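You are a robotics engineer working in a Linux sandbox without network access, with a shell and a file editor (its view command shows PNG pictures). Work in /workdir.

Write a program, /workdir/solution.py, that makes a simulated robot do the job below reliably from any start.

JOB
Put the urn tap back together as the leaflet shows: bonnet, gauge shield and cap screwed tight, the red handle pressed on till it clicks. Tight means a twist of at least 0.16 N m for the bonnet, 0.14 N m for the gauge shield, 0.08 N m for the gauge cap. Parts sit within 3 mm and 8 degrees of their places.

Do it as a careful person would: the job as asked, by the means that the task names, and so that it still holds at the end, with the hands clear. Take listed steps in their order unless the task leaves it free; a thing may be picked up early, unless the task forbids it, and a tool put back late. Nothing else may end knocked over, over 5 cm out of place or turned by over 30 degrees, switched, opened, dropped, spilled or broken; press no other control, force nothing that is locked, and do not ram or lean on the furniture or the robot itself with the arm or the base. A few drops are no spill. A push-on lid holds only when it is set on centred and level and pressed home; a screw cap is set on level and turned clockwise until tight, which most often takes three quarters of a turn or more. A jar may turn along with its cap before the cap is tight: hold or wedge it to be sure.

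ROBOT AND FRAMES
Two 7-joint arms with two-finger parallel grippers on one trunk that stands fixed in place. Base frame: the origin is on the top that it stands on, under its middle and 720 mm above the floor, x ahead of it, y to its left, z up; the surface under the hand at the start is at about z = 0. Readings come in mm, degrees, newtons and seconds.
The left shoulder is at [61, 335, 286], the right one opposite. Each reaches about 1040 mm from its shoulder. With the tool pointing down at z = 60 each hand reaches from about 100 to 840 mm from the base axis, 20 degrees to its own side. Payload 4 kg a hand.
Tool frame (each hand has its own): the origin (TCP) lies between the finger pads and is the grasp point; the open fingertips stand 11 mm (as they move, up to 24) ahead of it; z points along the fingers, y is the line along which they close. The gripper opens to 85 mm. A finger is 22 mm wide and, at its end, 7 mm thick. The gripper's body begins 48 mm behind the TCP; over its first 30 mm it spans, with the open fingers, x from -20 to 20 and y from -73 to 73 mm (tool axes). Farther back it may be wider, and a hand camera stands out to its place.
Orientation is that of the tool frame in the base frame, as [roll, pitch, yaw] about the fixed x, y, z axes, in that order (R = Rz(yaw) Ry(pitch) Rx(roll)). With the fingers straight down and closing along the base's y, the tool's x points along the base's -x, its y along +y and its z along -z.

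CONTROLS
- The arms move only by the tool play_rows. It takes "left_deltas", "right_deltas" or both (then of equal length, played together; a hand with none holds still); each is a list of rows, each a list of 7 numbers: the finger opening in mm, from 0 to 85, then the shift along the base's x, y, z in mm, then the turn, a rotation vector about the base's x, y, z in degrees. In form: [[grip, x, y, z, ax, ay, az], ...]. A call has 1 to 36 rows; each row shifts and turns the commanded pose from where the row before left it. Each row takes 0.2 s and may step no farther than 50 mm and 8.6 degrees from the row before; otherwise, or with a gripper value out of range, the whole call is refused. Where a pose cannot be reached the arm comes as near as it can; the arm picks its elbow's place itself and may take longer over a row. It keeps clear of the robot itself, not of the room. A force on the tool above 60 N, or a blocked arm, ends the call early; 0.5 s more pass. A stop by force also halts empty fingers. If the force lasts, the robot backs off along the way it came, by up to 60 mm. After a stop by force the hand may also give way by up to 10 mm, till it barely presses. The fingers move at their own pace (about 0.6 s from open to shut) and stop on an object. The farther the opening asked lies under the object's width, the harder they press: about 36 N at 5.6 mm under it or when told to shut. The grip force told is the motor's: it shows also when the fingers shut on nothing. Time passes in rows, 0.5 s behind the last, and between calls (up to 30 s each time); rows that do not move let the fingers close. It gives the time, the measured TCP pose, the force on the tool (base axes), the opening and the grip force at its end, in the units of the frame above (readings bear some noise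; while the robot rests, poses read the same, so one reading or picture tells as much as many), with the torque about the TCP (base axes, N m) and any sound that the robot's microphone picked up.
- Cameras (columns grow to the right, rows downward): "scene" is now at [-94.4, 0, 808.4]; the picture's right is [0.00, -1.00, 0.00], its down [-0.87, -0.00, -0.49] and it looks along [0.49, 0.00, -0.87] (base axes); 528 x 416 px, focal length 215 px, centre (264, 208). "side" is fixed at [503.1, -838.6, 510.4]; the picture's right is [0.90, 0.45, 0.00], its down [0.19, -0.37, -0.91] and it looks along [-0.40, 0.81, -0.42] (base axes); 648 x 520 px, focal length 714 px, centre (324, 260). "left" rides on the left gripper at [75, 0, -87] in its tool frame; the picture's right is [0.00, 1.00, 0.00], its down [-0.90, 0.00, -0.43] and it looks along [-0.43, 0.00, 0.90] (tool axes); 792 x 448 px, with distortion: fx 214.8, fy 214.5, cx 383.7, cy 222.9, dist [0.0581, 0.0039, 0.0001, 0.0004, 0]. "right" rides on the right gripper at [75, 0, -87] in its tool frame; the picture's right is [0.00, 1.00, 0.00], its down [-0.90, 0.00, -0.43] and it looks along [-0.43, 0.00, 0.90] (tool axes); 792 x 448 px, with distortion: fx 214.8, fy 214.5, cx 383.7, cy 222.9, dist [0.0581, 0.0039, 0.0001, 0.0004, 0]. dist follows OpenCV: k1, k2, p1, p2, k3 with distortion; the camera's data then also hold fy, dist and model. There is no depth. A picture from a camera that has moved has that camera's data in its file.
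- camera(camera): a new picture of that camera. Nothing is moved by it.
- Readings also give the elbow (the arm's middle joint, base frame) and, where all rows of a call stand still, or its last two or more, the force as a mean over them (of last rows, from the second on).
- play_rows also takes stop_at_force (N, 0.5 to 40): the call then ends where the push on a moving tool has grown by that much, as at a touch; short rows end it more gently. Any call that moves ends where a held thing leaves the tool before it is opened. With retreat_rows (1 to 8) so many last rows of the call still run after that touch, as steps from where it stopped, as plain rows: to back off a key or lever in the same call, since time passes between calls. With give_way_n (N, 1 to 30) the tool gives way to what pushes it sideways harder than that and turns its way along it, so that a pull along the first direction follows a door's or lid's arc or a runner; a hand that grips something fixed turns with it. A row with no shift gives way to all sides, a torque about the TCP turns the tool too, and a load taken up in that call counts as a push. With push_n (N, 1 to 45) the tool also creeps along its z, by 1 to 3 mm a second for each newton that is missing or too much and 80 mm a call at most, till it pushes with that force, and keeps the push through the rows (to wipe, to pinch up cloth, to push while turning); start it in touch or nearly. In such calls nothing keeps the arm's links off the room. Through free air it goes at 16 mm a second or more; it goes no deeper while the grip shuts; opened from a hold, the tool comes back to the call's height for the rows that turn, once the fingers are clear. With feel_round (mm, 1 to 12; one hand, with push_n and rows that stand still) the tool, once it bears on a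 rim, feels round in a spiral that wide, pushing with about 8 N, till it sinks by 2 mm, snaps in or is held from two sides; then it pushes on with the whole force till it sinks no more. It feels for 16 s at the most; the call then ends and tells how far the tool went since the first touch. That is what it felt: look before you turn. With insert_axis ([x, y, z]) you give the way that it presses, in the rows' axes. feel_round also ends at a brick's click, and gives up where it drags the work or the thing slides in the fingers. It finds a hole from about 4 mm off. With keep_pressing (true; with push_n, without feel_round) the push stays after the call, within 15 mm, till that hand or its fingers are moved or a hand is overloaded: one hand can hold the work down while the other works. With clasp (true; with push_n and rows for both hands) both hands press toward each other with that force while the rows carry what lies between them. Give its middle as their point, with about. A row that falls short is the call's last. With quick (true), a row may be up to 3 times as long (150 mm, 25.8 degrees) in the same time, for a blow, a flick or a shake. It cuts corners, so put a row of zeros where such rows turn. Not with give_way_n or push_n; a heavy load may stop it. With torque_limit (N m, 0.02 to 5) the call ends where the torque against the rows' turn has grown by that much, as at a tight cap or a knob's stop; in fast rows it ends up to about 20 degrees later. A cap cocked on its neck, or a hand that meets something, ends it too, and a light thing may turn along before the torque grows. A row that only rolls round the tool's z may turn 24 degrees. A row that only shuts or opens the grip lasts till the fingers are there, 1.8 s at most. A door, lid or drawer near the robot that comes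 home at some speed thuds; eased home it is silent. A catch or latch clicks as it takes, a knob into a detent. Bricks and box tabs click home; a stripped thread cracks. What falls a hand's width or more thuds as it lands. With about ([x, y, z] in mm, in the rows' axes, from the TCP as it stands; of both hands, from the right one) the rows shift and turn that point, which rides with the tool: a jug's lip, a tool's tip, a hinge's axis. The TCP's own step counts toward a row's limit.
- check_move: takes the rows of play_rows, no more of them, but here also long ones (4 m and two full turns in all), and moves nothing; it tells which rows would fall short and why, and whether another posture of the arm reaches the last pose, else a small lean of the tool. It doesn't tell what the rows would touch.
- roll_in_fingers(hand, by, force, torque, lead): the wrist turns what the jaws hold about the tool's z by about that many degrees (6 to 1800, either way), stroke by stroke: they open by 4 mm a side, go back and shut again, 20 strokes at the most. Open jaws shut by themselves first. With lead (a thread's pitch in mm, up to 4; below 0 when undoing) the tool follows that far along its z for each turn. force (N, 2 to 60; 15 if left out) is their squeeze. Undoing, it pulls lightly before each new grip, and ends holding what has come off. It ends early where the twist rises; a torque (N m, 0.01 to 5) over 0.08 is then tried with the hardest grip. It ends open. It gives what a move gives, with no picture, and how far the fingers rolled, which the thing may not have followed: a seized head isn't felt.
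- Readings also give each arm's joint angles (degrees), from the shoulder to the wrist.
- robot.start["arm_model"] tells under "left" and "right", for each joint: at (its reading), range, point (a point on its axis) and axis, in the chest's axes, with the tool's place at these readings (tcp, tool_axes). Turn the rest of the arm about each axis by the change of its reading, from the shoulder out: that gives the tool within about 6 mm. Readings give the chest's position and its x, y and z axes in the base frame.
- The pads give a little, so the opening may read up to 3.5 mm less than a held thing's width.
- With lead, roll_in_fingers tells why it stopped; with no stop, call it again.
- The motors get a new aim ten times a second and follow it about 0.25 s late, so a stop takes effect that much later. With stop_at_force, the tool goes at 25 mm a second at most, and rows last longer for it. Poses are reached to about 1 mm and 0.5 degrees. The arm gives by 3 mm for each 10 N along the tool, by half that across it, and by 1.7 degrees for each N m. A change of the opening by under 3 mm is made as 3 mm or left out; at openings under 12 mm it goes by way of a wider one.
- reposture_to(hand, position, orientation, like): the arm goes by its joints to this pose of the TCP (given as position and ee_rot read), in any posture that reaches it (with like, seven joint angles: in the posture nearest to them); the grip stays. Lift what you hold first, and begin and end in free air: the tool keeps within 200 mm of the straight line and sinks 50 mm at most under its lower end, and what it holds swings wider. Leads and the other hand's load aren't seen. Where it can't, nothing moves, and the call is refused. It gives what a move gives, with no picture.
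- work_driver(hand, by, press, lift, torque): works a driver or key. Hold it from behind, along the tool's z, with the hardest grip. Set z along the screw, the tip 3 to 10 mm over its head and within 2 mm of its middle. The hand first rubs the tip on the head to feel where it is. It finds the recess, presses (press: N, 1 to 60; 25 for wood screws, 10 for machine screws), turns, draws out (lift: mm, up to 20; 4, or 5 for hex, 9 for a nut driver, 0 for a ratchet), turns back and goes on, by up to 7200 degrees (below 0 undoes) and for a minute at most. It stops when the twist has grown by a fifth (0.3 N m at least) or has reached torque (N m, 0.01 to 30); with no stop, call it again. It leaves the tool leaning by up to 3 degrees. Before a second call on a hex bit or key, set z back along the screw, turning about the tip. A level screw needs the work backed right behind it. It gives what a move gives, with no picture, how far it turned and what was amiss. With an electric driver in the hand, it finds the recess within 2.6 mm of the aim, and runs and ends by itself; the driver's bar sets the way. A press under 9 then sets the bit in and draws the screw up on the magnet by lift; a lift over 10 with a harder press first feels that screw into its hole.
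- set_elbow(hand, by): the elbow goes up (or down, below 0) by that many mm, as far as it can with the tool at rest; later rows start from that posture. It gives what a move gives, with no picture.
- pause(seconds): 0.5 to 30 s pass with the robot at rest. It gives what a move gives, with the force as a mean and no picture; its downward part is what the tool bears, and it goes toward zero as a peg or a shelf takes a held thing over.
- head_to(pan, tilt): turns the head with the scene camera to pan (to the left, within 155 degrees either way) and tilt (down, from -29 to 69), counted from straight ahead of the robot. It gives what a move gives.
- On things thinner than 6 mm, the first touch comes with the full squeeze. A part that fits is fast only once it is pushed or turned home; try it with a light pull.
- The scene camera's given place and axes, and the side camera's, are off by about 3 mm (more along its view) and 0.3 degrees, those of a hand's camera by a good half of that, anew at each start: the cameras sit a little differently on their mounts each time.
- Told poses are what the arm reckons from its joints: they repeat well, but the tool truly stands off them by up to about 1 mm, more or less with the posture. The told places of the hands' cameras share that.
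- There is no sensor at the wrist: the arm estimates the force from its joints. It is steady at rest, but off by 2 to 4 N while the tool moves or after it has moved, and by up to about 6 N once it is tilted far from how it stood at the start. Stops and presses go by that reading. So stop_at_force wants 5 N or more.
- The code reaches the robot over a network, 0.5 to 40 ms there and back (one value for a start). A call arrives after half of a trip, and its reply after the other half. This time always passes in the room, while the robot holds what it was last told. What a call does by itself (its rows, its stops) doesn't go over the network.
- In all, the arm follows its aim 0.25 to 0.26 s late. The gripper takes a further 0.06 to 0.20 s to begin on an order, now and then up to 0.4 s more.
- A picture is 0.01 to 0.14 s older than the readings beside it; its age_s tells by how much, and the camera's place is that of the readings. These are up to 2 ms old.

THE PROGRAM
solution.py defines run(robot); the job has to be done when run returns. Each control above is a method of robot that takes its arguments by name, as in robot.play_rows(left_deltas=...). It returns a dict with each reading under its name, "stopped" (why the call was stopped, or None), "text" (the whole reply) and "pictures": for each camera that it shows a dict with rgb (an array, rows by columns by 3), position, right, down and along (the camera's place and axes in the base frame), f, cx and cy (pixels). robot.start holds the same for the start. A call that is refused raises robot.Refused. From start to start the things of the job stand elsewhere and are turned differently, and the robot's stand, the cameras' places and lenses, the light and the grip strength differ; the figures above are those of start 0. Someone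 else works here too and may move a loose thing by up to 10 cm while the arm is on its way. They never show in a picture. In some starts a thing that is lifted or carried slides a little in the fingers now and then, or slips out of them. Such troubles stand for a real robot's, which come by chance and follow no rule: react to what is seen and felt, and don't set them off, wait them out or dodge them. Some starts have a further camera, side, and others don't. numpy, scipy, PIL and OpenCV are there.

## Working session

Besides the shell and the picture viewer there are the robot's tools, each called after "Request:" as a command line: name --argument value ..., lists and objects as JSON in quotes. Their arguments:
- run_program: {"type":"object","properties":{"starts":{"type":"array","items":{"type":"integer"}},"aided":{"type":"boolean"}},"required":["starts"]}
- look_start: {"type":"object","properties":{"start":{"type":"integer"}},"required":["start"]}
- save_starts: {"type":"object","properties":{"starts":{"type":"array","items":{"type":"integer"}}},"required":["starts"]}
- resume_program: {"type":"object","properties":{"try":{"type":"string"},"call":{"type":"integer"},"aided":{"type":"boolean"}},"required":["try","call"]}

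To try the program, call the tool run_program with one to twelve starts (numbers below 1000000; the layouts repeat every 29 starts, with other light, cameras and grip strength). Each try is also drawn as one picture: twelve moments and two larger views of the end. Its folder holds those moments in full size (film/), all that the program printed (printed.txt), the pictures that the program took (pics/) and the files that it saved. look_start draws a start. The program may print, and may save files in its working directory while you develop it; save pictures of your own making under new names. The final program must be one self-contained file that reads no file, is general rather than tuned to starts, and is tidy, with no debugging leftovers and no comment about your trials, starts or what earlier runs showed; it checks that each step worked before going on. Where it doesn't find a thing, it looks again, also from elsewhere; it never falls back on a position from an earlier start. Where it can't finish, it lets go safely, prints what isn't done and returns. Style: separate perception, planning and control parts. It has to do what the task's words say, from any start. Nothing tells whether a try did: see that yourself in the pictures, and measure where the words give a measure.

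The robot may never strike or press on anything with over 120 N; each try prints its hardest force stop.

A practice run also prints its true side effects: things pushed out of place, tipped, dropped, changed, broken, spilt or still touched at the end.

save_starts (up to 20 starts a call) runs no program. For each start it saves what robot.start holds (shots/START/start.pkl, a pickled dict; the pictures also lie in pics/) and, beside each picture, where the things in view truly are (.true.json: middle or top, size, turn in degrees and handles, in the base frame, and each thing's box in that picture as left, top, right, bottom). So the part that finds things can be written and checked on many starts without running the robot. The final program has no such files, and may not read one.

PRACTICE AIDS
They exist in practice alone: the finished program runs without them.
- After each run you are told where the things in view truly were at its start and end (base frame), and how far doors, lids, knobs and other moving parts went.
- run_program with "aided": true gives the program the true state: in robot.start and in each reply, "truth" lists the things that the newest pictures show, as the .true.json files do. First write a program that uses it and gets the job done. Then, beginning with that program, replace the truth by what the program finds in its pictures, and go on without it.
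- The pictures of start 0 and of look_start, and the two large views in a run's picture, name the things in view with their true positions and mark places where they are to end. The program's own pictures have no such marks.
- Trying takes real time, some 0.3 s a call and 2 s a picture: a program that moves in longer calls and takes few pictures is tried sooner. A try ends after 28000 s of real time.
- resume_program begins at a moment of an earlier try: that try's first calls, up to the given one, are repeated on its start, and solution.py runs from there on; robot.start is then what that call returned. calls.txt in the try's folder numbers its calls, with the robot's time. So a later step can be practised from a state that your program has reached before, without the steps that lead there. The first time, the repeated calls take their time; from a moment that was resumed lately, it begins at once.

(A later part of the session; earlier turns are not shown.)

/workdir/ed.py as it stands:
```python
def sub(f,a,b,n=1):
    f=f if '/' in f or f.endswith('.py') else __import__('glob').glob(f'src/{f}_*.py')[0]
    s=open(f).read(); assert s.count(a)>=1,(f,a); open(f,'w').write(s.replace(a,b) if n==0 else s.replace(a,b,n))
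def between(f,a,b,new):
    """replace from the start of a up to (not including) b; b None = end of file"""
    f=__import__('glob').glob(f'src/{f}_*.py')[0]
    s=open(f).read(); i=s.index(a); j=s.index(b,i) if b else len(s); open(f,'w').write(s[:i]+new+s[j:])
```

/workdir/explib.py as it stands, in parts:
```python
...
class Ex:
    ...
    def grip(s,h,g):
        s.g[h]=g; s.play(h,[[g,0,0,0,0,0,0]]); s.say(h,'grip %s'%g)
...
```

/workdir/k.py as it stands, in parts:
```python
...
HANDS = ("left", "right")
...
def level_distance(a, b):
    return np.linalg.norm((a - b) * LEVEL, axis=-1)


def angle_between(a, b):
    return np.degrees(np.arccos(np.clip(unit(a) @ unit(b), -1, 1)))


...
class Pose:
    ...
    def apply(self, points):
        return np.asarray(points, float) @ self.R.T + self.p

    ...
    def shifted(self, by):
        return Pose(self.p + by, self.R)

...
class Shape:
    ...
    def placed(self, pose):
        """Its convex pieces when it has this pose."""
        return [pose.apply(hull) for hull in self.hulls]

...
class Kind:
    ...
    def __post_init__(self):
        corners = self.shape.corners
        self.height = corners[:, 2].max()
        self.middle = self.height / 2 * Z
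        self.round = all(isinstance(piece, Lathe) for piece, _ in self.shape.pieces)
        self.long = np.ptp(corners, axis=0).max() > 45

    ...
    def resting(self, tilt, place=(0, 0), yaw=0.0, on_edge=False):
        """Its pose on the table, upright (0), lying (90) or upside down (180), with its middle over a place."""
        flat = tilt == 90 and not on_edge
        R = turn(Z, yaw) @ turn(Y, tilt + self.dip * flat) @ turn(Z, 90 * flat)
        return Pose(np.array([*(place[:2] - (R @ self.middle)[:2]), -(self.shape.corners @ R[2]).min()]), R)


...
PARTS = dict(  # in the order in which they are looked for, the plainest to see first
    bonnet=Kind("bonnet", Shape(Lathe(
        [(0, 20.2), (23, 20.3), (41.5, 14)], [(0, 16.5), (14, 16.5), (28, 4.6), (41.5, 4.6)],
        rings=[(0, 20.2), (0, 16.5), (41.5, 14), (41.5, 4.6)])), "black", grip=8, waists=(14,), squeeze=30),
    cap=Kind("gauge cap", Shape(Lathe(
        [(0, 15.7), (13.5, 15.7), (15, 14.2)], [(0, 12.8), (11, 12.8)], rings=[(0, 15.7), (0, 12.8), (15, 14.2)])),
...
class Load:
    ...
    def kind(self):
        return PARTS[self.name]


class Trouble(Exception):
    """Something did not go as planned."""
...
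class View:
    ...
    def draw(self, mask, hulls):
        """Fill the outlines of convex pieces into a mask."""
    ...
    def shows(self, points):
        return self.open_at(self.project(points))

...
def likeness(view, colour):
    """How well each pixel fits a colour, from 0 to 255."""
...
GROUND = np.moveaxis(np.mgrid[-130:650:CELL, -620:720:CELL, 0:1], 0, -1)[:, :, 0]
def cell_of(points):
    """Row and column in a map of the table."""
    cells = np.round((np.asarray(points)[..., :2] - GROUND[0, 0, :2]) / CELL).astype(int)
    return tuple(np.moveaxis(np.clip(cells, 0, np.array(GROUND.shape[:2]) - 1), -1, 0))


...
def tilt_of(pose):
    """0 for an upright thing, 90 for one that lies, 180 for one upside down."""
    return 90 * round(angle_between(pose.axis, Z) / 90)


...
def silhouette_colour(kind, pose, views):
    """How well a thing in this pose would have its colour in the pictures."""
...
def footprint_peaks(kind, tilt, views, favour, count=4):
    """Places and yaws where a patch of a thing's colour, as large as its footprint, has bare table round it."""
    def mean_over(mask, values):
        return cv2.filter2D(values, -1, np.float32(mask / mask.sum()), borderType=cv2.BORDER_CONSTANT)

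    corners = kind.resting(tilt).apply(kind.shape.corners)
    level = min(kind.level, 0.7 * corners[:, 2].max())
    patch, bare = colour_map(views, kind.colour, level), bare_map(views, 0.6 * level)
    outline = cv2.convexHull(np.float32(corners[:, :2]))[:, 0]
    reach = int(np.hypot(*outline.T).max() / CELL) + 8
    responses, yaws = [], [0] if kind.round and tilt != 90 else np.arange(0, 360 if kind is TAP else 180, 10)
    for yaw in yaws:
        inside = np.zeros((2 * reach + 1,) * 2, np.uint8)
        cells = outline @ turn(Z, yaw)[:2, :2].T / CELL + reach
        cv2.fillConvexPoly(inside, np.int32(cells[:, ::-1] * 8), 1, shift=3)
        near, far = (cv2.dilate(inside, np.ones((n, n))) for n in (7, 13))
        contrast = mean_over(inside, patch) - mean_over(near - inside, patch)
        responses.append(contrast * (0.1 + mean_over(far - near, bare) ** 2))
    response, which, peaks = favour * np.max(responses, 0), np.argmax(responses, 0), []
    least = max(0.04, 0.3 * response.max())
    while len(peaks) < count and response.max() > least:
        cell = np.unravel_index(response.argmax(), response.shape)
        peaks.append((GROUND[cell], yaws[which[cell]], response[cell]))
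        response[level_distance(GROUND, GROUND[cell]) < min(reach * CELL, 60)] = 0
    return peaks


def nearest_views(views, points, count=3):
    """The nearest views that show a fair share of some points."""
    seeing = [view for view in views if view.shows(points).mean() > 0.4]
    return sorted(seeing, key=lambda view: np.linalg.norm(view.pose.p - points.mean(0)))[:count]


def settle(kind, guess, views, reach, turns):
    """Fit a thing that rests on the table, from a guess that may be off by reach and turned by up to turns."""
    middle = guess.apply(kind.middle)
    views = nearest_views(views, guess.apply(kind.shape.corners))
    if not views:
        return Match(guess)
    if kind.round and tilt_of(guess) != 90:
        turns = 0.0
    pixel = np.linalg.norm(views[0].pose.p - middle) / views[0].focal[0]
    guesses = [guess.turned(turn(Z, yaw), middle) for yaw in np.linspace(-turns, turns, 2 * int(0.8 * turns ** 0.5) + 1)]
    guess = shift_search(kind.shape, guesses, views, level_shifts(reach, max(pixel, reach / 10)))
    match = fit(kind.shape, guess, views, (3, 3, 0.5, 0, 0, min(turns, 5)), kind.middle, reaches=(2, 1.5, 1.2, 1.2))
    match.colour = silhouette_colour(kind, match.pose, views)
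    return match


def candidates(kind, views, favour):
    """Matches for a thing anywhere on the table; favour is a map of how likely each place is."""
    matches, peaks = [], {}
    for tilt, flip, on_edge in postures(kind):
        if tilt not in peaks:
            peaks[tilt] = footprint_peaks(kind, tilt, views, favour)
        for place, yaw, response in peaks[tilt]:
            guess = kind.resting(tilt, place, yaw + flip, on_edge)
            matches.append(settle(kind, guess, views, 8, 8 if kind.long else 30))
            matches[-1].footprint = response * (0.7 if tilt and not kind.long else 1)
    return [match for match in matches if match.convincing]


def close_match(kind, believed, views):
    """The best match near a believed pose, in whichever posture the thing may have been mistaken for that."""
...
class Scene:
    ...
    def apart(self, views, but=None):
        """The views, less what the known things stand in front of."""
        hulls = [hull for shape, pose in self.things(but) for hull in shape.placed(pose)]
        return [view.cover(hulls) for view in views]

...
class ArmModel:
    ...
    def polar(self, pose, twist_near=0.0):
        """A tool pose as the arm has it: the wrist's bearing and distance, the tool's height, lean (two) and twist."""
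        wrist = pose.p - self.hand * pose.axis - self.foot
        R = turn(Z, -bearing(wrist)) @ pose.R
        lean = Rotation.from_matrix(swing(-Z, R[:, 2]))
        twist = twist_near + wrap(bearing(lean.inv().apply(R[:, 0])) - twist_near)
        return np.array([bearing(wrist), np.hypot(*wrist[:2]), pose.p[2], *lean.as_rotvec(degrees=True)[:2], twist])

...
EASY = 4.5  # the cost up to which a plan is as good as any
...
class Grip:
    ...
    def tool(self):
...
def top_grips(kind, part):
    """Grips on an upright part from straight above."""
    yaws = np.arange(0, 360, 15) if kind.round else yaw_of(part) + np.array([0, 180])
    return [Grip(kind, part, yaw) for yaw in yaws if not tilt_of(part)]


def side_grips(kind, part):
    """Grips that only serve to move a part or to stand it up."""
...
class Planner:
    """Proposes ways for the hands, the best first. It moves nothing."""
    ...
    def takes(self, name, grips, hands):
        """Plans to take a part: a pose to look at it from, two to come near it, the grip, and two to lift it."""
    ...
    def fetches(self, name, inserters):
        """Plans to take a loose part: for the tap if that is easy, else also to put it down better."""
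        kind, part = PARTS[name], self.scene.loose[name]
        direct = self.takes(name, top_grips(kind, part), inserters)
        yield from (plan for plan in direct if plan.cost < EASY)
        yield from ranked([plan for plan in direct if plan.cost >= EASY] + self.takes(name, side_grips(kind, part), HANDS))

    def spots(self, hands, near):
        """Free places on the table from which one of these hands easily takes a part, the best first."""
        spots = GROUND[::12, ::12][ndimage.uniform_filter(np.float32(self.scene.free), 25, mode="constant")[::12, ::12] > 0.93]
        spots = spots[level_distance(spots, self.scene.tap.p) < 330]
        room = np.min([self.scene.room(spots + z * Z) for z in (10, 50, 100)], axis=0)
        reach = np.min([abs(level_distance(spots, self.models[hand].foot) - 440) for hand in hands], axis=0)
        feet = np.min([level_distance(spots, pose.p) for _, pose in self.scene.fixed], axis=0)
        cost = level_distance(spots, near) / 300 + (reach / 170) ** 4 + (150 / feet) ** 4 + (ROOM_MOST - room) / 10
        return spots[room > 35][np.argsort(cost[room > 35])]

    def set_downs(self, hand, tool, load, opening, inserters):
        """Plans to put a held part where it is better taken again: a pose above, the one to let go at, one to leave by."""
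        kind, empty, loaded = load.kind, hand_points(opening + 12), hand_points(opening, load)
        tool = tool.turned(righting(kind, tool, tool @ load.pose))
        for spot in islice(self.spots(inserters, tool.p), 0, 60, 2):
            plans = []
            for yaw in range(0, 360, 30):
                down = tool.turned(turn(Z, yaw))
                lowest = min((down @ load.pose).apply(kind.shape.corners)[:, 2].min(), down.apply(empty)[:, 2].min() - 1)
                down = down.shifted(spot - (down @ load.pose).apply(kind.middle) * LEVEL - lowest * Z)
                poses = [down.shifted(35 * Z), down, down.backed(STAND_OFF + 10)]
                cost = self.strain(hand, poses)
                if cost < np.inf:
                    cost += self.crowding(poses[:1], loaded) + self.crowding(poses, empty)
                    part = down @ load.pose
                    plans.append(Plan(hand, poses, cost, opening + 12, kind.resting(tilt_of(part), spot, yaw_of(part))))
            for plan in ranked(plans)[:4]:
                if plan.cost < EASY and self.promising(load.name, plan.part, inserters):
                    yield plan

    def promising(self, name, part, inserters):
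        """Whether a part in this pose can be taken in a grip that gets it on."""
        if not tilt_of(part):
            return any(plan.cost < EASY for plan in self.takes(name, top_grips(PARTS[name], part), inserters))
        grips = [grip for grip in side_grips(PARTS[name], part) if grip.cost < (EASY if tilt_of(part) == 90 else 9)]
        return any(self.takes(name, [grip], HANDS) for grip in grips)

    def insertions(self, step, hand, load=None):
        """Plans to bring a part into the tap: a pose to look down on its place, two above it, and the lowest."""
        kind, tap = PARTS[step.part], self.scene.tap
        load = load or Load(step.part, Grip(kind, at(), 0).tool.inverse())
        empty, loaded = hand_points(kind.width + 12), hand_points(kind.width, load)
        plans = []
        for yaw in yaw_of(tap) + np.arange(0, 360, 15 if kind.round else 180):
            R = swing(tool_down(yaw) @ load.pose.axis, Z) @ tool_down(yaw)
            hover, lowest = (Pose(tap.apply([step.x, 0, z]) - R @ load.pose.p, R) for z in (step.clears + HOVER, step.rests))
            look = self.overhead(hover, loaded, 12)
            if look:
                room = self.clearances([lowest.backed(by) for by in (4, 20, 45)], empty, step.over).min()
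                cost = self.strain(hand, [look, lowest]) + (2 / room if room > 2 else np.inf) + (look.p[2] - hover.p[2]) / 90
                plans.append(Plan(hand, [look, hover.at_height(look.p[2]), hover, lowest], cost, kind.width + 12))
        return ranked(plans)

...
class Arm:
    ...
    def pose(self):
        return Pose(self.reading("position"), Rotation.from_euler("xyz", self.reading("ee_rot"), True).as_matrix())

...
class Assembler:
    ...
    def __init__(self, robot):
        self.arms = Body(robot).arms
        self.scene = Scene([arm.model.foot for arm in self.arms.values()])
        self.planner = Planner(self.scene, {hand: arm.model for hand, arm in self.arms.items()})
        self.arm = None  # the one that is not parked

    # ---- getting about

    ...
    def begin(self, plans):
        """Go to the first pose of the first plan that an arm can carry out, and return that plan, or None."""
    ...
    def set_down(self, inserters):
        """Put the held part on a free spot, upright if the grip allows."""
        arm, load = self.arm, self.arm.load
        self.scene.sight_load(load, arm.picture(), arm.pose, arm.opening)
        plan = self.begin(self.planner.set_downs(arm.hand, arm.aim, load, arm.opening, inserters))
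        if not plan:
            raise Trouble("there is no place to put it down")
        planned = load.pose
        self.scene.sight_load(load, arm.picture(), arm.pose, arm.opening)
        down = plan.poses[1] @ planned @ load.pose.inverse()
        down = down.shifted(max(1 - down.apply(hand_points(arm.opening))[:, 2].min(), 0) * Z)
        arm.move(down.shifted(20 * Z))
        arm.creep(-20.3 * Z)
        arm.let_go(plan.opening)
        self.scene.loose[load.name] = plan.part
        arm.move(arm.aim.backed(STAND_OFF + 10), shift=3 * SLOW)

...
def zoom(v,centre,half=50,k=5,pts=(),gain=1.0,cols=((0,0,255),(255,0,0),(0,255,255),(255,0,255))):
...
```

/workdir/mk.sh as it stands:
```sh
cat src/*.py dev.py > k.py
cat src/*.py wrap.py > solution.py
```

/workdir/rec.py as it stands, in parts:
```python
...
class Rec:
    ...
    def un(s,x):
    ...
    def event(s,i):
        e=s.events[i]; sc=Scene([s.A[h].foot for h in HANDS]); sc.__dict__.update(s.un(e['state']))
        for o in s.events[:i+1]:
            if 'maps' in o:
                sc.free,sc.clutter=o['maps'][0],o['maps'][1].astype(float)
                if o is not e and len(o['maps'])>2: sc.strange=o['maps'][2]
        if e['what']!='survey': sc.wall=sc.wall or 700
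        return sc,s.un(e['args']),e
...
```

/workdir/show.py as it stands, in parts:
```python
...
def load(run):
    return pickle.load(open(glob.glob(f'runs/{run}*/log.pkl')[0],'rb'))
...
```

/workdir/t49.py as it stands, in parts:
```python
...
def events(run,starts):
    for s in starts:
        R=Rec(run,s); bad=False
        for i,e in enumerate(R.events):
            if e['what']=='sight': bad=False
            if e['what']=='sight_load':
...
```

```bash
cd /workdir && cat > t94.py <<'E'
from rec import *
R=Rec(48,3)
ims=[]
for i in (30,31):
    sc,(name,views),e=R.event(i); v=views[-1]; pose=sc.loose.pop(name)
    va=sc.apart([v])[0]
    im=v.rgb[:,:,::-1].copy(); im2=im.copy(); im2[va.covered>0]//=2
    g=cv2.cvtColor(likeness(v,'glass'),cv2.COLOR_GRAY2BGR); g[va.covered>0]//=3
    ims.append(np.hstack([im2,g]))
    print(va.shows(pose.apply(PARTS[name].shape.corners)).mean())
    m=close_match(PARTS[name],pose,[va]); print(m.pose.p,m.score,m.colour)
cv2.imwrite('v/a.png',np.vstack(ims))
E
python3 t94.py
```

```text
1.0
[409.09 220.12  -0.44] 0.8411111111111111 0.8075848303393214
1.0
[409.25 219.94  -0.13] 0.4542787731497985 0.2284424561191383
```

View /workdir/v/a.png

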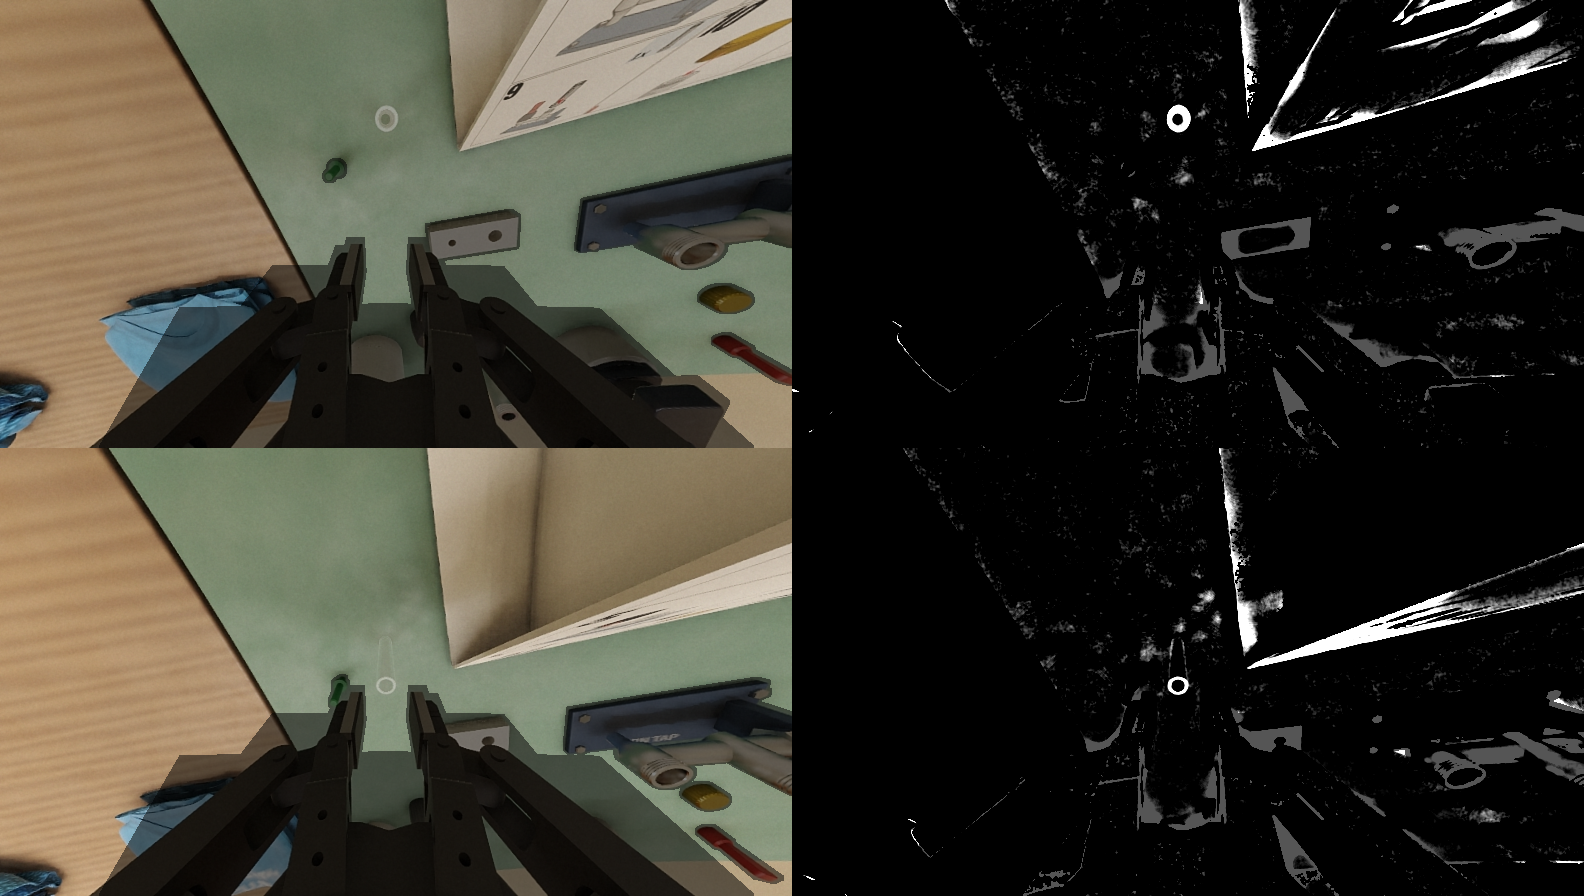

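```bash
cd /workdir && cat > t95.py <<'E'
from rec import *
ims=[];maps=[]
for s in (3,6,12,14):
    R=Rec(48,s)
    for i,e in enumerate(R.events):
        if e['what']!='survey' or i==0: continue
        sc,(views,),e=R.event(i); T=e['truth']['sight tube']; c=np.array(T['centre'])
        if 'tube' not in sc.handled: continue
        if s in(3,6) and any(m[0]==s for m in maps): continue
        maps.append((s,np.uint8(e['maps'][2]*255)))
        pose=PARTS['tube'].resting(90*round(T['tilt']/90),c,T['yaw']-90)
        row=[]
        for v in nearest_views(views,pose.apply(PARTS['tube'].shape.corners)):
            likeness(v,'glass'); t=np.float32(v.cache['tints']); m=v.draw(np.zeros_like(v.covered),PARTS['tube'].shape.placed(pose))>0
            print(s,i,T['tilt'],'red',np.percentile(t[m][:,0],[10,50,90]),'blue',np.percentile(t[m][:,1],[10,50,90]),'light',np.percentile(t[m][:,2],[10,50,90]),'like %.2f'%(likeness(v,'glass')[m].mean()/255))
            row.append(zoom(v,c,45,2))
        ims.append(np.vstack(row))
cv2.imwrite('v/a.png',np.hstack(ims[:9])); cv2.imwrite('v/b.png',np.vstack([np.hstack([m[1] for m in maps[:3]]),np.hstack([m[1] for m in maps[3:6]])]))
E
python3 t95.py
```

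```text
3 29 0 red [0.03 0.04 0.06] blue [0.03 0.06 0.09] light [0.02 0.08 0.19] like 0.75
3 29 0 red [0.03 0.06 0.08] blue [0.02 0.06 0.08] light [-0.02  0.05  0.1 ] like 0.70
3 29 0 red [0.05 0.09 0.12] blue [0.05 0.09 0.19] light [0.24 0.29 0.45] like 0.44
6 22 0 red [0.02 0.03 0.05] blue [0.03 0.06 0.09] light [0.04 0.1  0.18] like 0.69
6 22 0 red [0.03 0.05 0.07] blue [0.04 0.07 0.09] light [0.02 0.06 0.14] like 0.23
6 22 0 red [0.02 0.06 0.08] blue [0.04 0.08 0.1 ] light [0.03 0.09 0.14] like 0.65
12 42 0 red [0.02 0.04 0.06] blue [0.04 0.05 0.07] light [0.03 0.07 0.15] like 0.17
12 42 0 red [0.02 0.04 0.06] blue [0.02 0.05 0.08] light [0.03 0.05 0.16] like 0.33
12 42 0 red [0.03 0.07 0.08] blue [0.04 0.07 0.12] light [0.02 0.07 0.11] like 0.21
12 45 90 red [0.02 0.07 0.09] blue [-0.01  0.11  0.13] light [-0.1   0.23  0.34] like 0.76
12 45 90 red [0.04 0.08 0.09] blue [0.03 0.12 0.14] light [-0.04  0.24  0.34] like 0.75
12 45 90 red [0.05 0.09 0.1 ] blue [0.06 0.14 0.15] light [-0.    0.24  0.33] like 0.80
12 54 90 red [0.04 0.07 0.08] blue [0.04 0.1  0.13] light [-0.01  0.21  0.31] like 0.84
12 54 90 red [0.05 0.08 0.1 ] blue [0.08 0.14 0.16] light [0.14 0.29 0.41] like 0.81
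12 54 90 red [0.04 0.07 0.08] blue [0.06 0.1  0.13] light [0.04 0.2  0.28] like 0.83
12 67 90 red [0.04 0.07 0.08] blue [0.05 0.1  0.13] light [0.02 0.21 0.31] like 0.87
12 67 90 red [0.05 0.08 0.1 ] blue [0.08 0.13 0.16] light [0.13 0.28 0.4 ] like 0.80
12 67 90 red [0.04 0.07 0.08] blue [0.04 0.1  0.13] light [-0.    0.19  0.28] like 0.80
14 27 0 red [0.02 0.03 0.07] blue [0.02 0.05 0.09] light [0.06 0.11 0.25] like 0.86
14 27 0 red [0.03 0.05 0.07] blue [0.04 0.07 0.08] light [0.03 0.07 0.12] like 0.57
14 27 0 red [0.04 0.07 0.08] blue [0.06 0.09 0.11] light [0.09 0.12 0.19] like 0.40
14 30 90 red [0.04 0.07 0.08] blue [0.05 0.11 0.13] light [0.03 0.26 0.33] like 0.85
14 30 90 red [0.06 0.08 0.09] blue [0.08 0.13 0.15] light [0.11 0.28 0.38] like 0.87
14 30 90 red [0.04 0.07 0.08] blue [0.06 0.11 0.13] light [0.04 0.24 0.33] like 0.85
14 33 90 red [0.04 0.07 0.08] blue [0.06 0.11 0.13] light [0.06 0.24 0.34] like 0.89
14 33 90 red [0.06 0.08 0.09] blue [0.09 0.14 0.15] light [0.12 0.29 0.39] like 0.86
14 33 90 red [0.04 0.07 0.08] blue [0.07 0.11 0.13] light [0.06 0.22 0.3 ] like 0.90
14 42 90 red [0.05 0.08 0.09] blue [0.08 0.12 0.14] light [0.11 0.28 0.39] like 0.85
14 42 90 red [0.05 0.08 0.09] blue [0.08 0.12 0.14] light [0.13 0.3  0.42] like 0.84
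14 42 90 red [0.04 0.07 0.08] blue [0.05 0.11 0.13] light [0.1  0.29 0.37] like 0.86
14 60 90 red [0.05 0.08 0.09] blue [0.07 0.12 0.14] light [0.1  0.27 0.39] like 0.83
14 60 90 red [0.05 0.08 0.09] blue [0.08 0.13 0.14] light [0.14 0.3  0.42] like 0.84
14 60 90 red [0.05 0.08 0.09] blue [0.06 0.11 0.13] light [0.08 0.29 0.38] like 0.86
```

View /workdir/v/a.png

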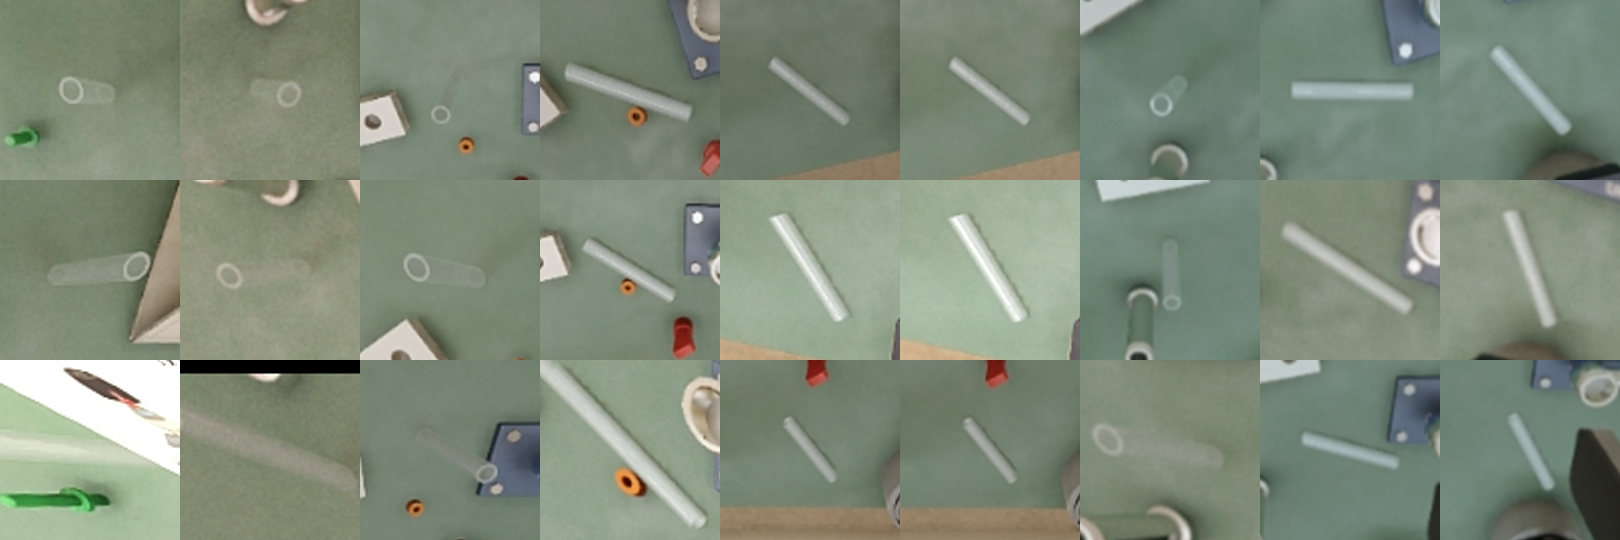

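View /workdir/v/b.png

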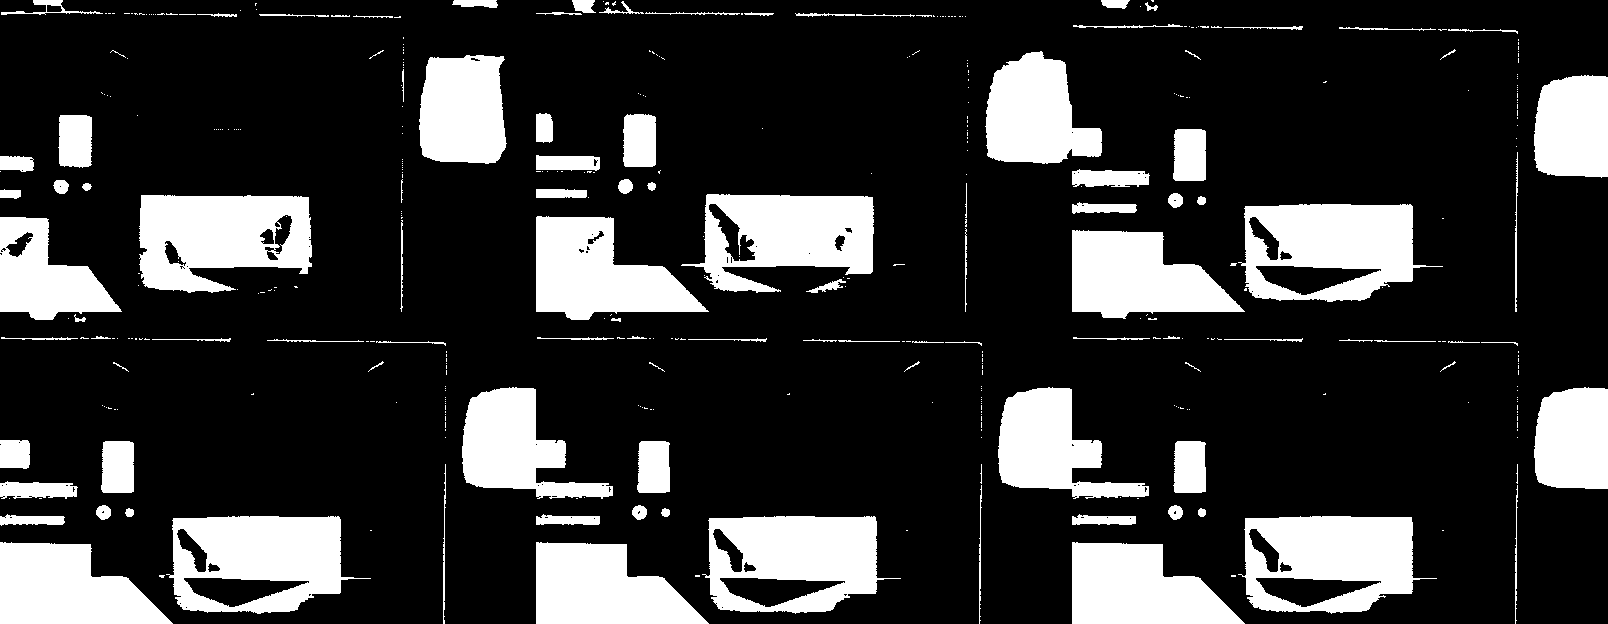

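```bash
cd /workdir && cat > fix6.py <<'E'
from ed import *
sub('g','''    level = min(kind.level, 0.7 * corners[:, 2].max())''','''    level = min(kind.level, (1 if kind.clear else 0.7) * corners[:, 2].max())''')
sub('g','''    match.colour = silhouette_colour(kind, match.pose, views)
    return match


def candidates''','''    match.colour = min(silhouette_colour(kind, match.pose, views) * (3 if kind.clear and not tilt_of(guess) else 1), 1)
    return match


def candidates''')
sub('g','''    return [match for match in matches if match.convincing]''','''    return [match for match in matches if match.convincing and favour[cell_of(match.pose.apply(kind.middle))]]''')
sub('c','''        self.long = np.ptp''','''        self.clear = self.colour == "glass"  # standing, it shows little but its top rim
        self.long = np.ptp''')
E
python3 fix6.py; sh mk.sh; cat > t96.py <<'E'
from rec import *
k=PARTS['tube']
for s in (3,6,12,14):
    R=Rec(48,s)
    for i,e in enumerate(R.events):
        T=e['truth'].get('sight tube')
        if e['what']=='survey' and i:
            sc,(views,),e=R.event(i); nxt=R.un(R.events[min(i+1,len(R.events)-1)]['state']['loose']); nxt.pop('tube',None); sc.loose=nxt; sc.ruled_out=[]
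            left=sc.handled['tube'].last_place
            favour = ~ndimage.binary_fill_holes(sc.strange) / (1 + (level_distance(GROUND, left) / 320) ** 2)
            ms=candidates(k,sc.apart(views),favour)
            print(s,i,T['centre'],T['tilt'],' | '.join('%s t%d %.2f %.2f %.2f'%(m.pose.apply(k.middle)[:2].round(),tilt_of(m.pose),m.score,m.colour,m.footprint) for m in sorted(ms,key=lambda m:-m.score*m.colour*m.footprint)))
        if e['what']=='sight' and e['args'][0]=='tube' and i>3:
            sc,(name,views),e=R.event(i); pose=sc.loose.pop(name); va=sc.apart(views[-1:])
            out=[]
            for d in ([0,0,0],[35,0,0],[0,35,0],[-35,0,0],[0,-35,0]):
                m=close_match(k,pose.shifted(np.array(d)),va); out.append('%.2f/%.2f%s'%(m.score,m.colour,'*'*int(m.convincing)))
            print('   sight',s,i,T['tilt'],*out)
E
python3 t96.py
```

```text
3 29 [410.0, 220.0, 50.0] 0 [409. 220.] t0 0.77 1.00 0.60 | [410. 204.] t0 0.28 1.00 0.21
   sight 3 30 0 0.84/1.00* 0.03/0.03 0.05/0.04 0.03/0.35 0.03/0.12
   sight 3 31 0 0.45/0.69* 0.07/0.20 0.11/0.36 0.15/0.36 0.09/0.05
3 32 [410.0, 220.0, 50.0] 0 [409. 220.] t0 0.68 1.00 0.58
   sight 3 33 0 0.89/1.00* 0.03/0.04 0.09/0.03 0.03/0.02 0.07/0.04
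   sight 3 34 0 0.46/0.71* 0.06/0.34 0.08/0.33 0.17/0.37 0.10/0.03
3 35 [410.0, 220.0, 50.0] 0 [409. 220.] t0 0.73 1.00 0.57
3 50 [410.0, 220.0, 50.0] 0 [409. 220.] t0 0.85 1.00 0.57
6 22 [381.0, 310.0, 50.0] 0 [381. 310.] t0 0.56 1.00 0.67
   sight 6 23 0 0.78/1.00* 0.18/0.62 0.04/0.05 0.04/0.00 0.06/0.11
   sight 6 24 0 0.44/0.67* 0.09/0.56 0.04/0.09 0.17/0.36 0.04/0.08
   sight 6 25 0 0.19/0.17 0.10/0.39 0.10/0.30 0.18/0.05 0.27/0.31*
   sight 6 26 0 0.03/0.00 0.05/0.12 0.03/0.00 0.03/0.07 0.06/0.23
   sight 6 27 0 0.07/0.30 0.07/0.06 0.03/0.00 0.04/0.16 0.03/0.00
   sight 6 28 0 0.81/1.00* 0.31/0.63* 0.04/0.03 0.05/0.00 0.06/0.12
   sight 6 29 0 0.44/0.70* 0.07/0.49 0.04/0.15 0.13/0.40 0.04/0.03
6 30 [381.0, 310.0, 50.0] 0 [380. 310.] t0 0.62 1.00 0.65
   sight 6 31 0 0.78/1.00* 0.32/0.72* 0.04/0.05 0.04/0.00 0.04/0.15
   sight 6 32 0 0.43/0.71* 0.15/0.58 0.04/0.12 0.10/0.40 0.04/0.05
6 33 [381.0, 310.0, 50.0] 0 [380. 310.] t0 0.57 1.00 0.65
   sight 6 34 0 0.80/1.00* 0.18/1.00 0.04/0.03 0.04/0.03 0.04/0.19
   sight 6 35 0 0.43/0.69* 0.28/0.68* 0.04/0.13 0.14/0.40 0.04/0.06
6 36 [381.0, 310.0, 50.0] 0 [381. 310.] t0 0.58 1.00 0.67
   sight 6 37 0 0.74/1.00* 0.32/0.69* 0.04/0.01 0.04/0.01 0.05/0.14
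   sight 6 38 0 0.44/0.74* 0.12/0.56 0.04/0.06 0.16/0.43 0.03/0.04
6 39 [381.0, 310.0, 50.0] 0 [381. 310.] t0 0.59 1.00 0.67
   sight 6 40 0 0.79/1.00* 0.29/0.74* 0.04/0.02 0.04/0.01 0.04/0.16
   sight 6 41 0 0.46/0.73* 0.06/0.64 0.04/0.06 0.14/0.41 0.03/0.05
6 42 [381.0, 310.0, 50.0] 0 [381. 310.] t0 0.55 1.00 0.67
6 59 [381.0, 310.0, 50.0] 0 [381. 310.] t0 0.59 1.00 0.64
12 42 [290.0, 191.0, 50.0] 0 [289. 191.] t0 0.38 0.64 0.54
   sight 12 43 0 0.75/1.00* 0.05/0.00 0.12/0.09 0.07/0.21 0.04/0.30
   sight 12 44 0 0.82/0.99* 0.03/0.03 0.06/0.07 0.04/0.02 0.29/0.84*
12 45 [236.0, 182.0, 7.0] 90 [234. 183.] t90 0.63 0.85 0.65
   sight 12 46 90 0.71/0.89* 0.15/0.01 0.03/0.00 0.03/0.00 0.38/0.03
   sight 12 47 90 0.88/0.92* 0.14/0.04 0.03/0.00 0.03/0.00 0.43/0.05
   sight 12 48 90 0.62/0.88* 0.10/0.01 0.03/0.00 0.03/0.00 0.36/0.04
   sight 12 49 90 0.81/0.91* 0.11/0.01 0.03/0.00 0.03/0.00 0.35/0.04
   sight 12 52 180 0.91/1.00* 0.03/0.00 0.11/0.06 0.08/0.14 0.09/0.31
   sight 12 53 180 0.77/1.00* 0.04/0.10 0.06/0.06 0.04/0.01 0.30/0.58*
12 54 [43.0, 136.0, 7.0] 90 [ 42. 136.] t90 0.62 0.82 0.81
12 67 [43.0, 136.0, 7.0] 90 [ 42. 136.] t90 0.62 0.81 0.82
14 27 [201.0, 131.0, 50.0] 0 [200. 132.] t0 0.67 1.00 0.75
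   sight 14 28 0 0.63/1.00* 0.03/0.02 0.03/0.09 0.10/0.04 0.05/0.02
   sight 14 29 0 0.95/1.00* 0.03/0.06 0.03/0.02 0.05/0.02 0.25/1.00
14 30 [187.0, 61.0, 7.0] 90 [185.  61.] t90 0.51 0.90 0.76 | [245. -23.] t0 0.40 1.00 0.36
   sight 14 31 90 0.59/0.92* 0.04/0.01 0.30/0.57* 0.03/0.10 0.35/0.70*
   sight 14 32 90 0.05/0.04 0.05/0.00 0.06/0.12 0.10/0.34 0.12/0.01
14 33 [119.0, 16.0, 7.0] 90 [118.  15.] t90 0.53 0.85 0.68
   sight 14 34 90 0.65/0.86* 0.29/0.03 0.05/0.00 0.40/0.06 0.09/0.02
   sight 14 35 90 0.79/0.88* 0.33/0.02 0.08/0.00 0.44/0.03 0.12/0.04
   sight 14 36 90 0.63/0.88* 0.33/0.02 0.07/0.01 0.41/0.07 0.07/0.00
   sight 14 37 90 0.79/0.89* 0.32/0.03 0.07/0.01 0.41/0.03 0.08/0.01
   sight 14 40 180 0.84/1.00* 0.05/0.00 0.03/0.07 0.03/0.00 0.03/0.01
   sight 14 41 180 0.61/0.76* 0.03/0.07 0.03/0.00 0.17/0.53 0.04/0.01
14 42 [307.0, 290.0, 7.0] 90 [306. 288.] t90 0.54 0.85 0.61
14 60 [307.0, 290.0, 7.0] 90 [305. 289.] t90 0.51 0.86 0.62
```

```bash
cd /workdir && awk '$1>=62 && $1<=92' runs/048_start12/trace.txt | cut -c1-200 | uniq -c | head -60; cat > t97.py <<'E'
from rec import *
R=Rec(48,12)
def desc(p):
    g=p.poses[3] if len(p.poses)>3 else p.poses[1]; pol=R.A[p.hand].polar(g)
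    return '%s c%.1f w%.0f d%.0f tw%.0f l%.0f r%.0f'%(p.hand[0],p.cost,pol[0],pol[1],pol[5],angle_between(g.axis,-Z),57*g.R[2,1])
for i in (5,9):
    sc,(name,views),e=R.event(i); P=Planner(sc,R.A)
    print(sc.wall,[desc(p) for p in islice(P.fetches('shield',list(HANDS)),14)])
E
python3 t97.py
```

```text
      1  62  107.8 r play (7, array([ 0. , -0.1, 55. ]))  -> [290.4 189.3 155.6] F [ 1.2  0.9 -1.1] w 26.0 0.0 q [52, 45, -27, 72, 20, 67, -5]   
      1  64  114.4 r play (12, array([  0. ,   0. , 174.6]))  -> [290.4 189.6 329.8] F [ 1.3  0.  -1.4] w 26.0 0.1 q [55, 40, -28, 49, 17, 95, -1]   
      1  65  122.1 r play (36, array([  96.9, -809.1,    0. ]))  -> [ 386.6 -620.1  330.8] F [1.1 0.8 0.7] w 26.0 0.0 q [-36, 17, 8, 82, -2, 81, 4]   
      1  66  123.6 r play (5, array([-85.8, -54.6,   0. ]))  -> [ 301.2 -673.8  330.3] F [ 1.8  1.7 -1.1] w 26.0 0.0 q [-45, 15, 14, 85, -4, 81, 4]   
      1  67  124.7 l play (1, array([0., 0., 0.]))  -> [301.  673.6 330. ] F [ 1.1 -2.  -2.1] w 38.0 0.0 q [-54, 15, 1, 84, 0, 80, 0]   
      1  69  128.3 l play (15, array([  94.7, -362.6,    0. ]))  -> [395.4 310.7 330. ] F [0.2 0.4 0.6] w 38.0 0.0 q [-7, 4, -11, 98, 1, 78, -125]   
      1  70  131.8 l play (15, array([   0.,    0., -204.]))  -> [395.6 311.2 126.4] F [-0.7  0.7 -0.1] w 38.0 0.1 q [-7, 20, -13, 122, 7, 38, -131]   
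      1  70  131.8 >> take left cost 9.8 lean 0
      1  71  131.8 PIC 12 left
      1  71  131.8 E5 SIGHT 0.1s shield [379.6 339.3  13.8] tilt 93 yaw -60 TRUE [380.0, 340.0, 14.0] tilt 93 (n71)
      1  72  133.7 l play (6, array([  0.6,  -0.7, -55.7]))  -> [396.1 310.6  70.1] F [ 0.7  1.1 -1.2] w 38.0 0.0 q [-4, 28, -10, 125, 9, 27, -133]   
      1  73  133.7 PIC 13 left
      1  73  133.7 E6 SIGHT 0.4s shield [379.7 339.3  13.1] tilt 93 yaw -60 TRUE [380.0, 340.0, 14.0] tilt 93 (n73)
      1  74  134.9 l play (1, array([ 0.1, -0.1, -0.7]))  -> [396.1 310.6  70.2] F [ 0.7  1.1 -1.1] w 38.0 0.1 q [-4, 28, -10, 125, 9, 27, -133]   
      1  75  138.5 l play (15, array([  0.,   0., -45.])) {'stop_at_force': 6.0} -> [396.7 310.7  24.6] F [0.  1.  1.7] w 37.6 0.0 q [-2, 35, -7, 127, 12, 18, -136]   
      1  76  139.6 l play (1, array([0., 0., 0.]))  -> [396.7 310.7  24.5] F [0.1 1.1 1.7] w 23.5 35.0 q [-2, 35, -7, 127, 12, 19, -136]   
      1  77  140.9 l play (4, array([0., 0., 0.]))  -> [396.7 310.7  24.5] F [0.1 1.  1.7] w 23.5 35.1 q [-2, 35, -7, 127, 12, 19, -136]   
      1  78  141.6 l play (1, array([0., 0., 4.]))  -> [396.8 310.8  28.6] F [ 0.1 -1.  -2.5] w 23.5 34.7 q [-3, 34, -7, 127, 12, 19, -136]   
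      1  79  142.9 l play (4, array([ 0.,  0., 45.]))  -> [396.8 310.1  74. ] F [ 0.  -0.8 -1.2] w 23.5 35.1 q [-5, 27, -10, 125, 9, 28, -133]   
      1  79  142.9 >> set_down 
      1  80  142.9 PIC 14 left
      1  80  142.9 E7 SIGHT_LOAD 0.4s shield slid False 0.52 0.67 held [81.2  0.   8.8] ax [-57.2  -0.    3. ] | [379.9 338.7  62.6] tilt 93 yaw -59 TRUE [380.0, 339.0, 64.0] tilt 93 (n80)
      1  82  147.5 l play (16, array([10.5, -1. ,  0. ]))  -> [407.4 309.6  73.9] F [-0.4  1.  -1.3] w 23.5 34.7 q [-28, 36, -44, 122, 41, 38, -44]   
      1  83  148.4 l play (2, array([  0. ,   0. , -13.3]))  -> [406.8 309.4  60.9] F [ 0.8  1.7 -1.5] w 23.5 34.8 q [-26, 37, -41, 123, 43, 36, -46]   
      1  84  148.4 PIC 15 left
      1  84  148.4 E8 SIGHT_LOAD 0.4s shield slid False 0.79 0.79 held [81.2  0.   8.8] ax [-57.2  -0.    3. ] | [440.  309.7  49.5] tilt 93 yaw -180 TRUE [441.0, 309.0, 50.0] tilt 93 (n84)
      1  85  149.5 l play (1, array([  0.,   0., -15.]))  -> [407.  309.2  44.9] F [-0.9 -0.8 -0.6] w 23.5 34.6 q [-25, 39, -40, 123, 47, 34, -50]   
      1  86  151.4 l play (7, array([  0. ,   0. , -20.3])) {'stop_at_force': 6.0} -> [406.9 309.7  25. ] F [-0.5  0.7  0. ] w 23.5 34.6 q [-22, 42, -36, 124, 50, 31, -53]   
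      1  87  152.3 l play (1, array([0., 0., 0.]))  -> [406.9 309.7  25. ] F [-0.6  0.8  0.5] w 35.7 0.0 q [-22, 42, -36, 124, 50, 31, -53]   
      1  88  154.2 l play (7, array([ 0.2,  0. , 55. ]))  -> [407.  309.5  80.9] F [ 1.3 -0.1 -1.8] w 35.7 0.1 q [-29, 35, -45, 122, 40, 39, -44]   
      1  90  158.9 l play (5, array([ 0.,  0., 46.]))  -> [407.1 309.2 126.3] F [-0.9  0.1 -1.6] w 35.7 0.2 q [-34, 31, -52, 118, 33, 47, -38]   
      1  90  158.9 >> take left cost 8.8 lean 0
      1  91  158.9 PIC 16 left
      1  91  158.9 E9 SIGHT 0.2s shield [440.4 311.9  13.9] tilt 93 yaw -179 TRUE [441.0, 312.0, 14.0] tilt 93 (n91)
      1  92  160.8 l play (6, array([  0.4,   1.6, -55.1]))  -> [407.1 311.   70.5] F [ 0.8  0.  -1.4] w 35.7 0.1 q [-28, 36, -43, 122, 41, 38, -45]   
740.0 ['l c9.8 w-3 d336 tw124 l0 r0', 'l c9.9 w14 d292 tw-74 l20 r0', 'l c10.4 w25 d282 tw-84 l30 r0', 'r c10.5 w59 d700 tw61 l10 r0', 'l c10.5 w4 d313 tw116 l10 r0', 'l c10.6 w-9 d364 tw130 l10 r0', 'l c10.8 w0 d370 tw120 l7 r-7', 'l c10.8 w9 d302 tw-68 l0 r0', 'l c10.8 w14 d292 tw106 l20 r0', 'l c10.9 w16 d328 tw-74 l21 r7', 'r c10.9 w64 d691 tw56 l7 r7', 'l c11.0 w1 d323 tw-60 l0 r0', 'l c11.3 w35 d281 tw-94 l40 r0', 'l c11.3 w-7 d304 tw128 l7 r7']
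740.0 ['l c8.8 w-3 d348 tw4 l0 r0', 'l c9.4 w-4 d301 tw4 l10 r0', 'l c9.6 w-3 d395 tw3 l10 r0', 'r c9.7 w72 d670 tw108 l40 r0', 'l c9.7 w3 d347 tw-3 l7 r7', 'l c10.1 w-3 d451 tw3 l20 r0', 'l c10.3 w4 d300 tw-3 l12 r7', 'r c10.4 w76 d593 tw-81 l42 r-14', 'l c10.5 w3 d394 tw-3 l12 r7', 'l c10.7 w-2 d505 tw3 l30 r0', 'l c10.7 w10 d352 tw-9 l14 r14', 'l c10.7 w-3 d421 tw3 l0 r0', 'r c10.8 w65 d706 tw-65 l10 r0', 'l c10.8 w-3 d374 tw3 l0 r0']
```

```bash
cd /workdir && cat > fix7.py <<'E'
from ed import *
between('i','    def promising','    def insertions','''    def promising(self, name, part, inserters):
        """Whether a part in this pose can be taken in a grip that gets it on, and that would be chosen."""
        kind, tilt = PARTS[name], tilt_of(part)
        if not tilt:
            return any(plan.cost < EASY for plan in self.takes(name, top_grips(kind, part), inserters))
        limit = EASY * tilt / 90
        return any(plan.cost < limit + 3 for grip in side_grips(kind, part) if grip.cost < limit
                   for plan in self.takes(name, [grip], HANDS))

''')
sub('i','''    def spots(self, hands, near):
        """Free places on the table from which one of these hands easily takes a part, the best first."""''',
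'''    def spots(self, hands, near, tried):
        """Free places on the table from which one of these hands easily takes a part, the best of the untried first."""''')
sub('i','''        return spots[room > 35][np.argsort''','''        cost += sum(2.0 * (level_distance(spots, place) < 45) for place in tried)
        return spots[room > 35][np.argsort''')
sub('i','def set_downs(self, hand, tool, load, opening, inserters):','def set_downs(self, hand, tool, load, opening, inserters, tried=()):')
sub('i','self.spots(inserters, tool.p)','self.spots(inserters, tool.p, tried)')
sub('p','''        plan = self.begin(self.planner.set_downs(arm.hand, arm.aim, load, arm.opening, inserters))
        if not plan:
            raise Trouble("there is no place to put it down")
''','''        plan = self.begin(self.planner.set_downs(arm.hand, arm.aim, load, arm.opening, inserters, self.spots[load.name]))
        if not plan:
            raise Trouble("there is no place to put it down")
        self.spots[load.name].append(plan.part.apply(load.kind.middle))
''')
sub('p','''        self.arm = None  # the one that is not parked
''','''        self.arm = None  # the one that is not parked
        self.spots = {name: [] for name in PARTS}  # where each part has been put down
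''')
E
python3 fix7.py; sh mk.sh; grep -B8 -m1 "fingers met" runs/048_start6/trace.txt | cut -c1-260;  grep -B8 -m1 "fingers met" runs/048_start14/trace.txt | cut -c1-260
```

```text
466  805.2 >> take left cost 1.1 lean 0
467  805.2 PIC 94 left
467  805.2 E45 SIGHT 0.1s spring [ 150.5 -182.8    8.3] tilt 0 yaw 0 TRUE [150.0, -183.0, 8.0] tilt 0 (n467)
468  807.3 l play (7, array([  1.3, -75. , -14.3]))  -> [ 150.  -182.2   73.8] F [ 0.4 -0.4 -0.2] w 17.5 4.5 q [53, 55, -51, 88, 47, 61, -26]   
469  807.3 PIC 95 left
469  807.3 E46 SIGHT 0.4s spring [ 150.5 -182.8    8.8] tilt 0 yaw 0 TRUE [150.0, -183.0, 8.0] tilt 0 (n469)
470  808.4 l play (1, array([0. , 0. , 0.5]))  -> [ 150.  -182.1   73.8] F [ 0.4 -0.2  0.3] w 17.5 3.9 q [53, 55, -51, 88, 47, 61, -26]   
471  810.8 l play (15, array([  0.,   0., -45.])) {'stop_at_force': 6.0} -> [ 150.4 -183.    55.5] F [0.7 0.1 0.3] w 17.5 4.1 q [53, 56, -50, 88, 48, 59, -26] stopped in row 9 (left hand): the force on the tool changed by as much as was asked; the c  
471  810.8 !! TROUBLE in take the fingers met something on their way to it
523  928.5 >> take left cost 1.0 lean 0
524  928.5 PIC 89 left
524  928.5 E54 SIGHT 0.8s cap [ 174.4 -196.1    7.4] tilt 0 yaw -60 TRUE [175.0, -197.0, 8.0] tilt 0 (n524)
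525  931.3 l play (7, array([ 19.3, -72.4, -15.1]))  -> [ 174.5 -195.7   71.6] F [0.9 1.1 1.2] w 45.1 0.0 q [58, 51, -35, 84, 33, 56, -27]   
526  931.3 PIC 90 left
526  931.3 E55 SIGHT 1.1s cap [ 174.4 -196.1    7.6] tilt 0 yaw -60 TRUE [175.0, -197.0, 8.0] tilt 0 (n526)
527  933.3 l play (1, array([0. , 0. , 0.2]))  -> [ 174.5 -195.9   71.8] F [0.8 1.1 1.2] w 45.1 0.0 q [58, 51, -35, 84, 33, 56, -27]   
528  936.8 l play (15, array([  0.,   0., -45.])) {'stop_at_force': 6.0} -> [ 173.9 -197.1   35.1] F [-1.4  0.1  0.9] w 45.1 0.1 q [59, 54, -34, 85, 35, 52, -29] stopped in row 15 (left hand): the force on the tool changed by as much as was asked; the   
528  936.8 !! TROUBLE in take the fingers met something on their way to it
```

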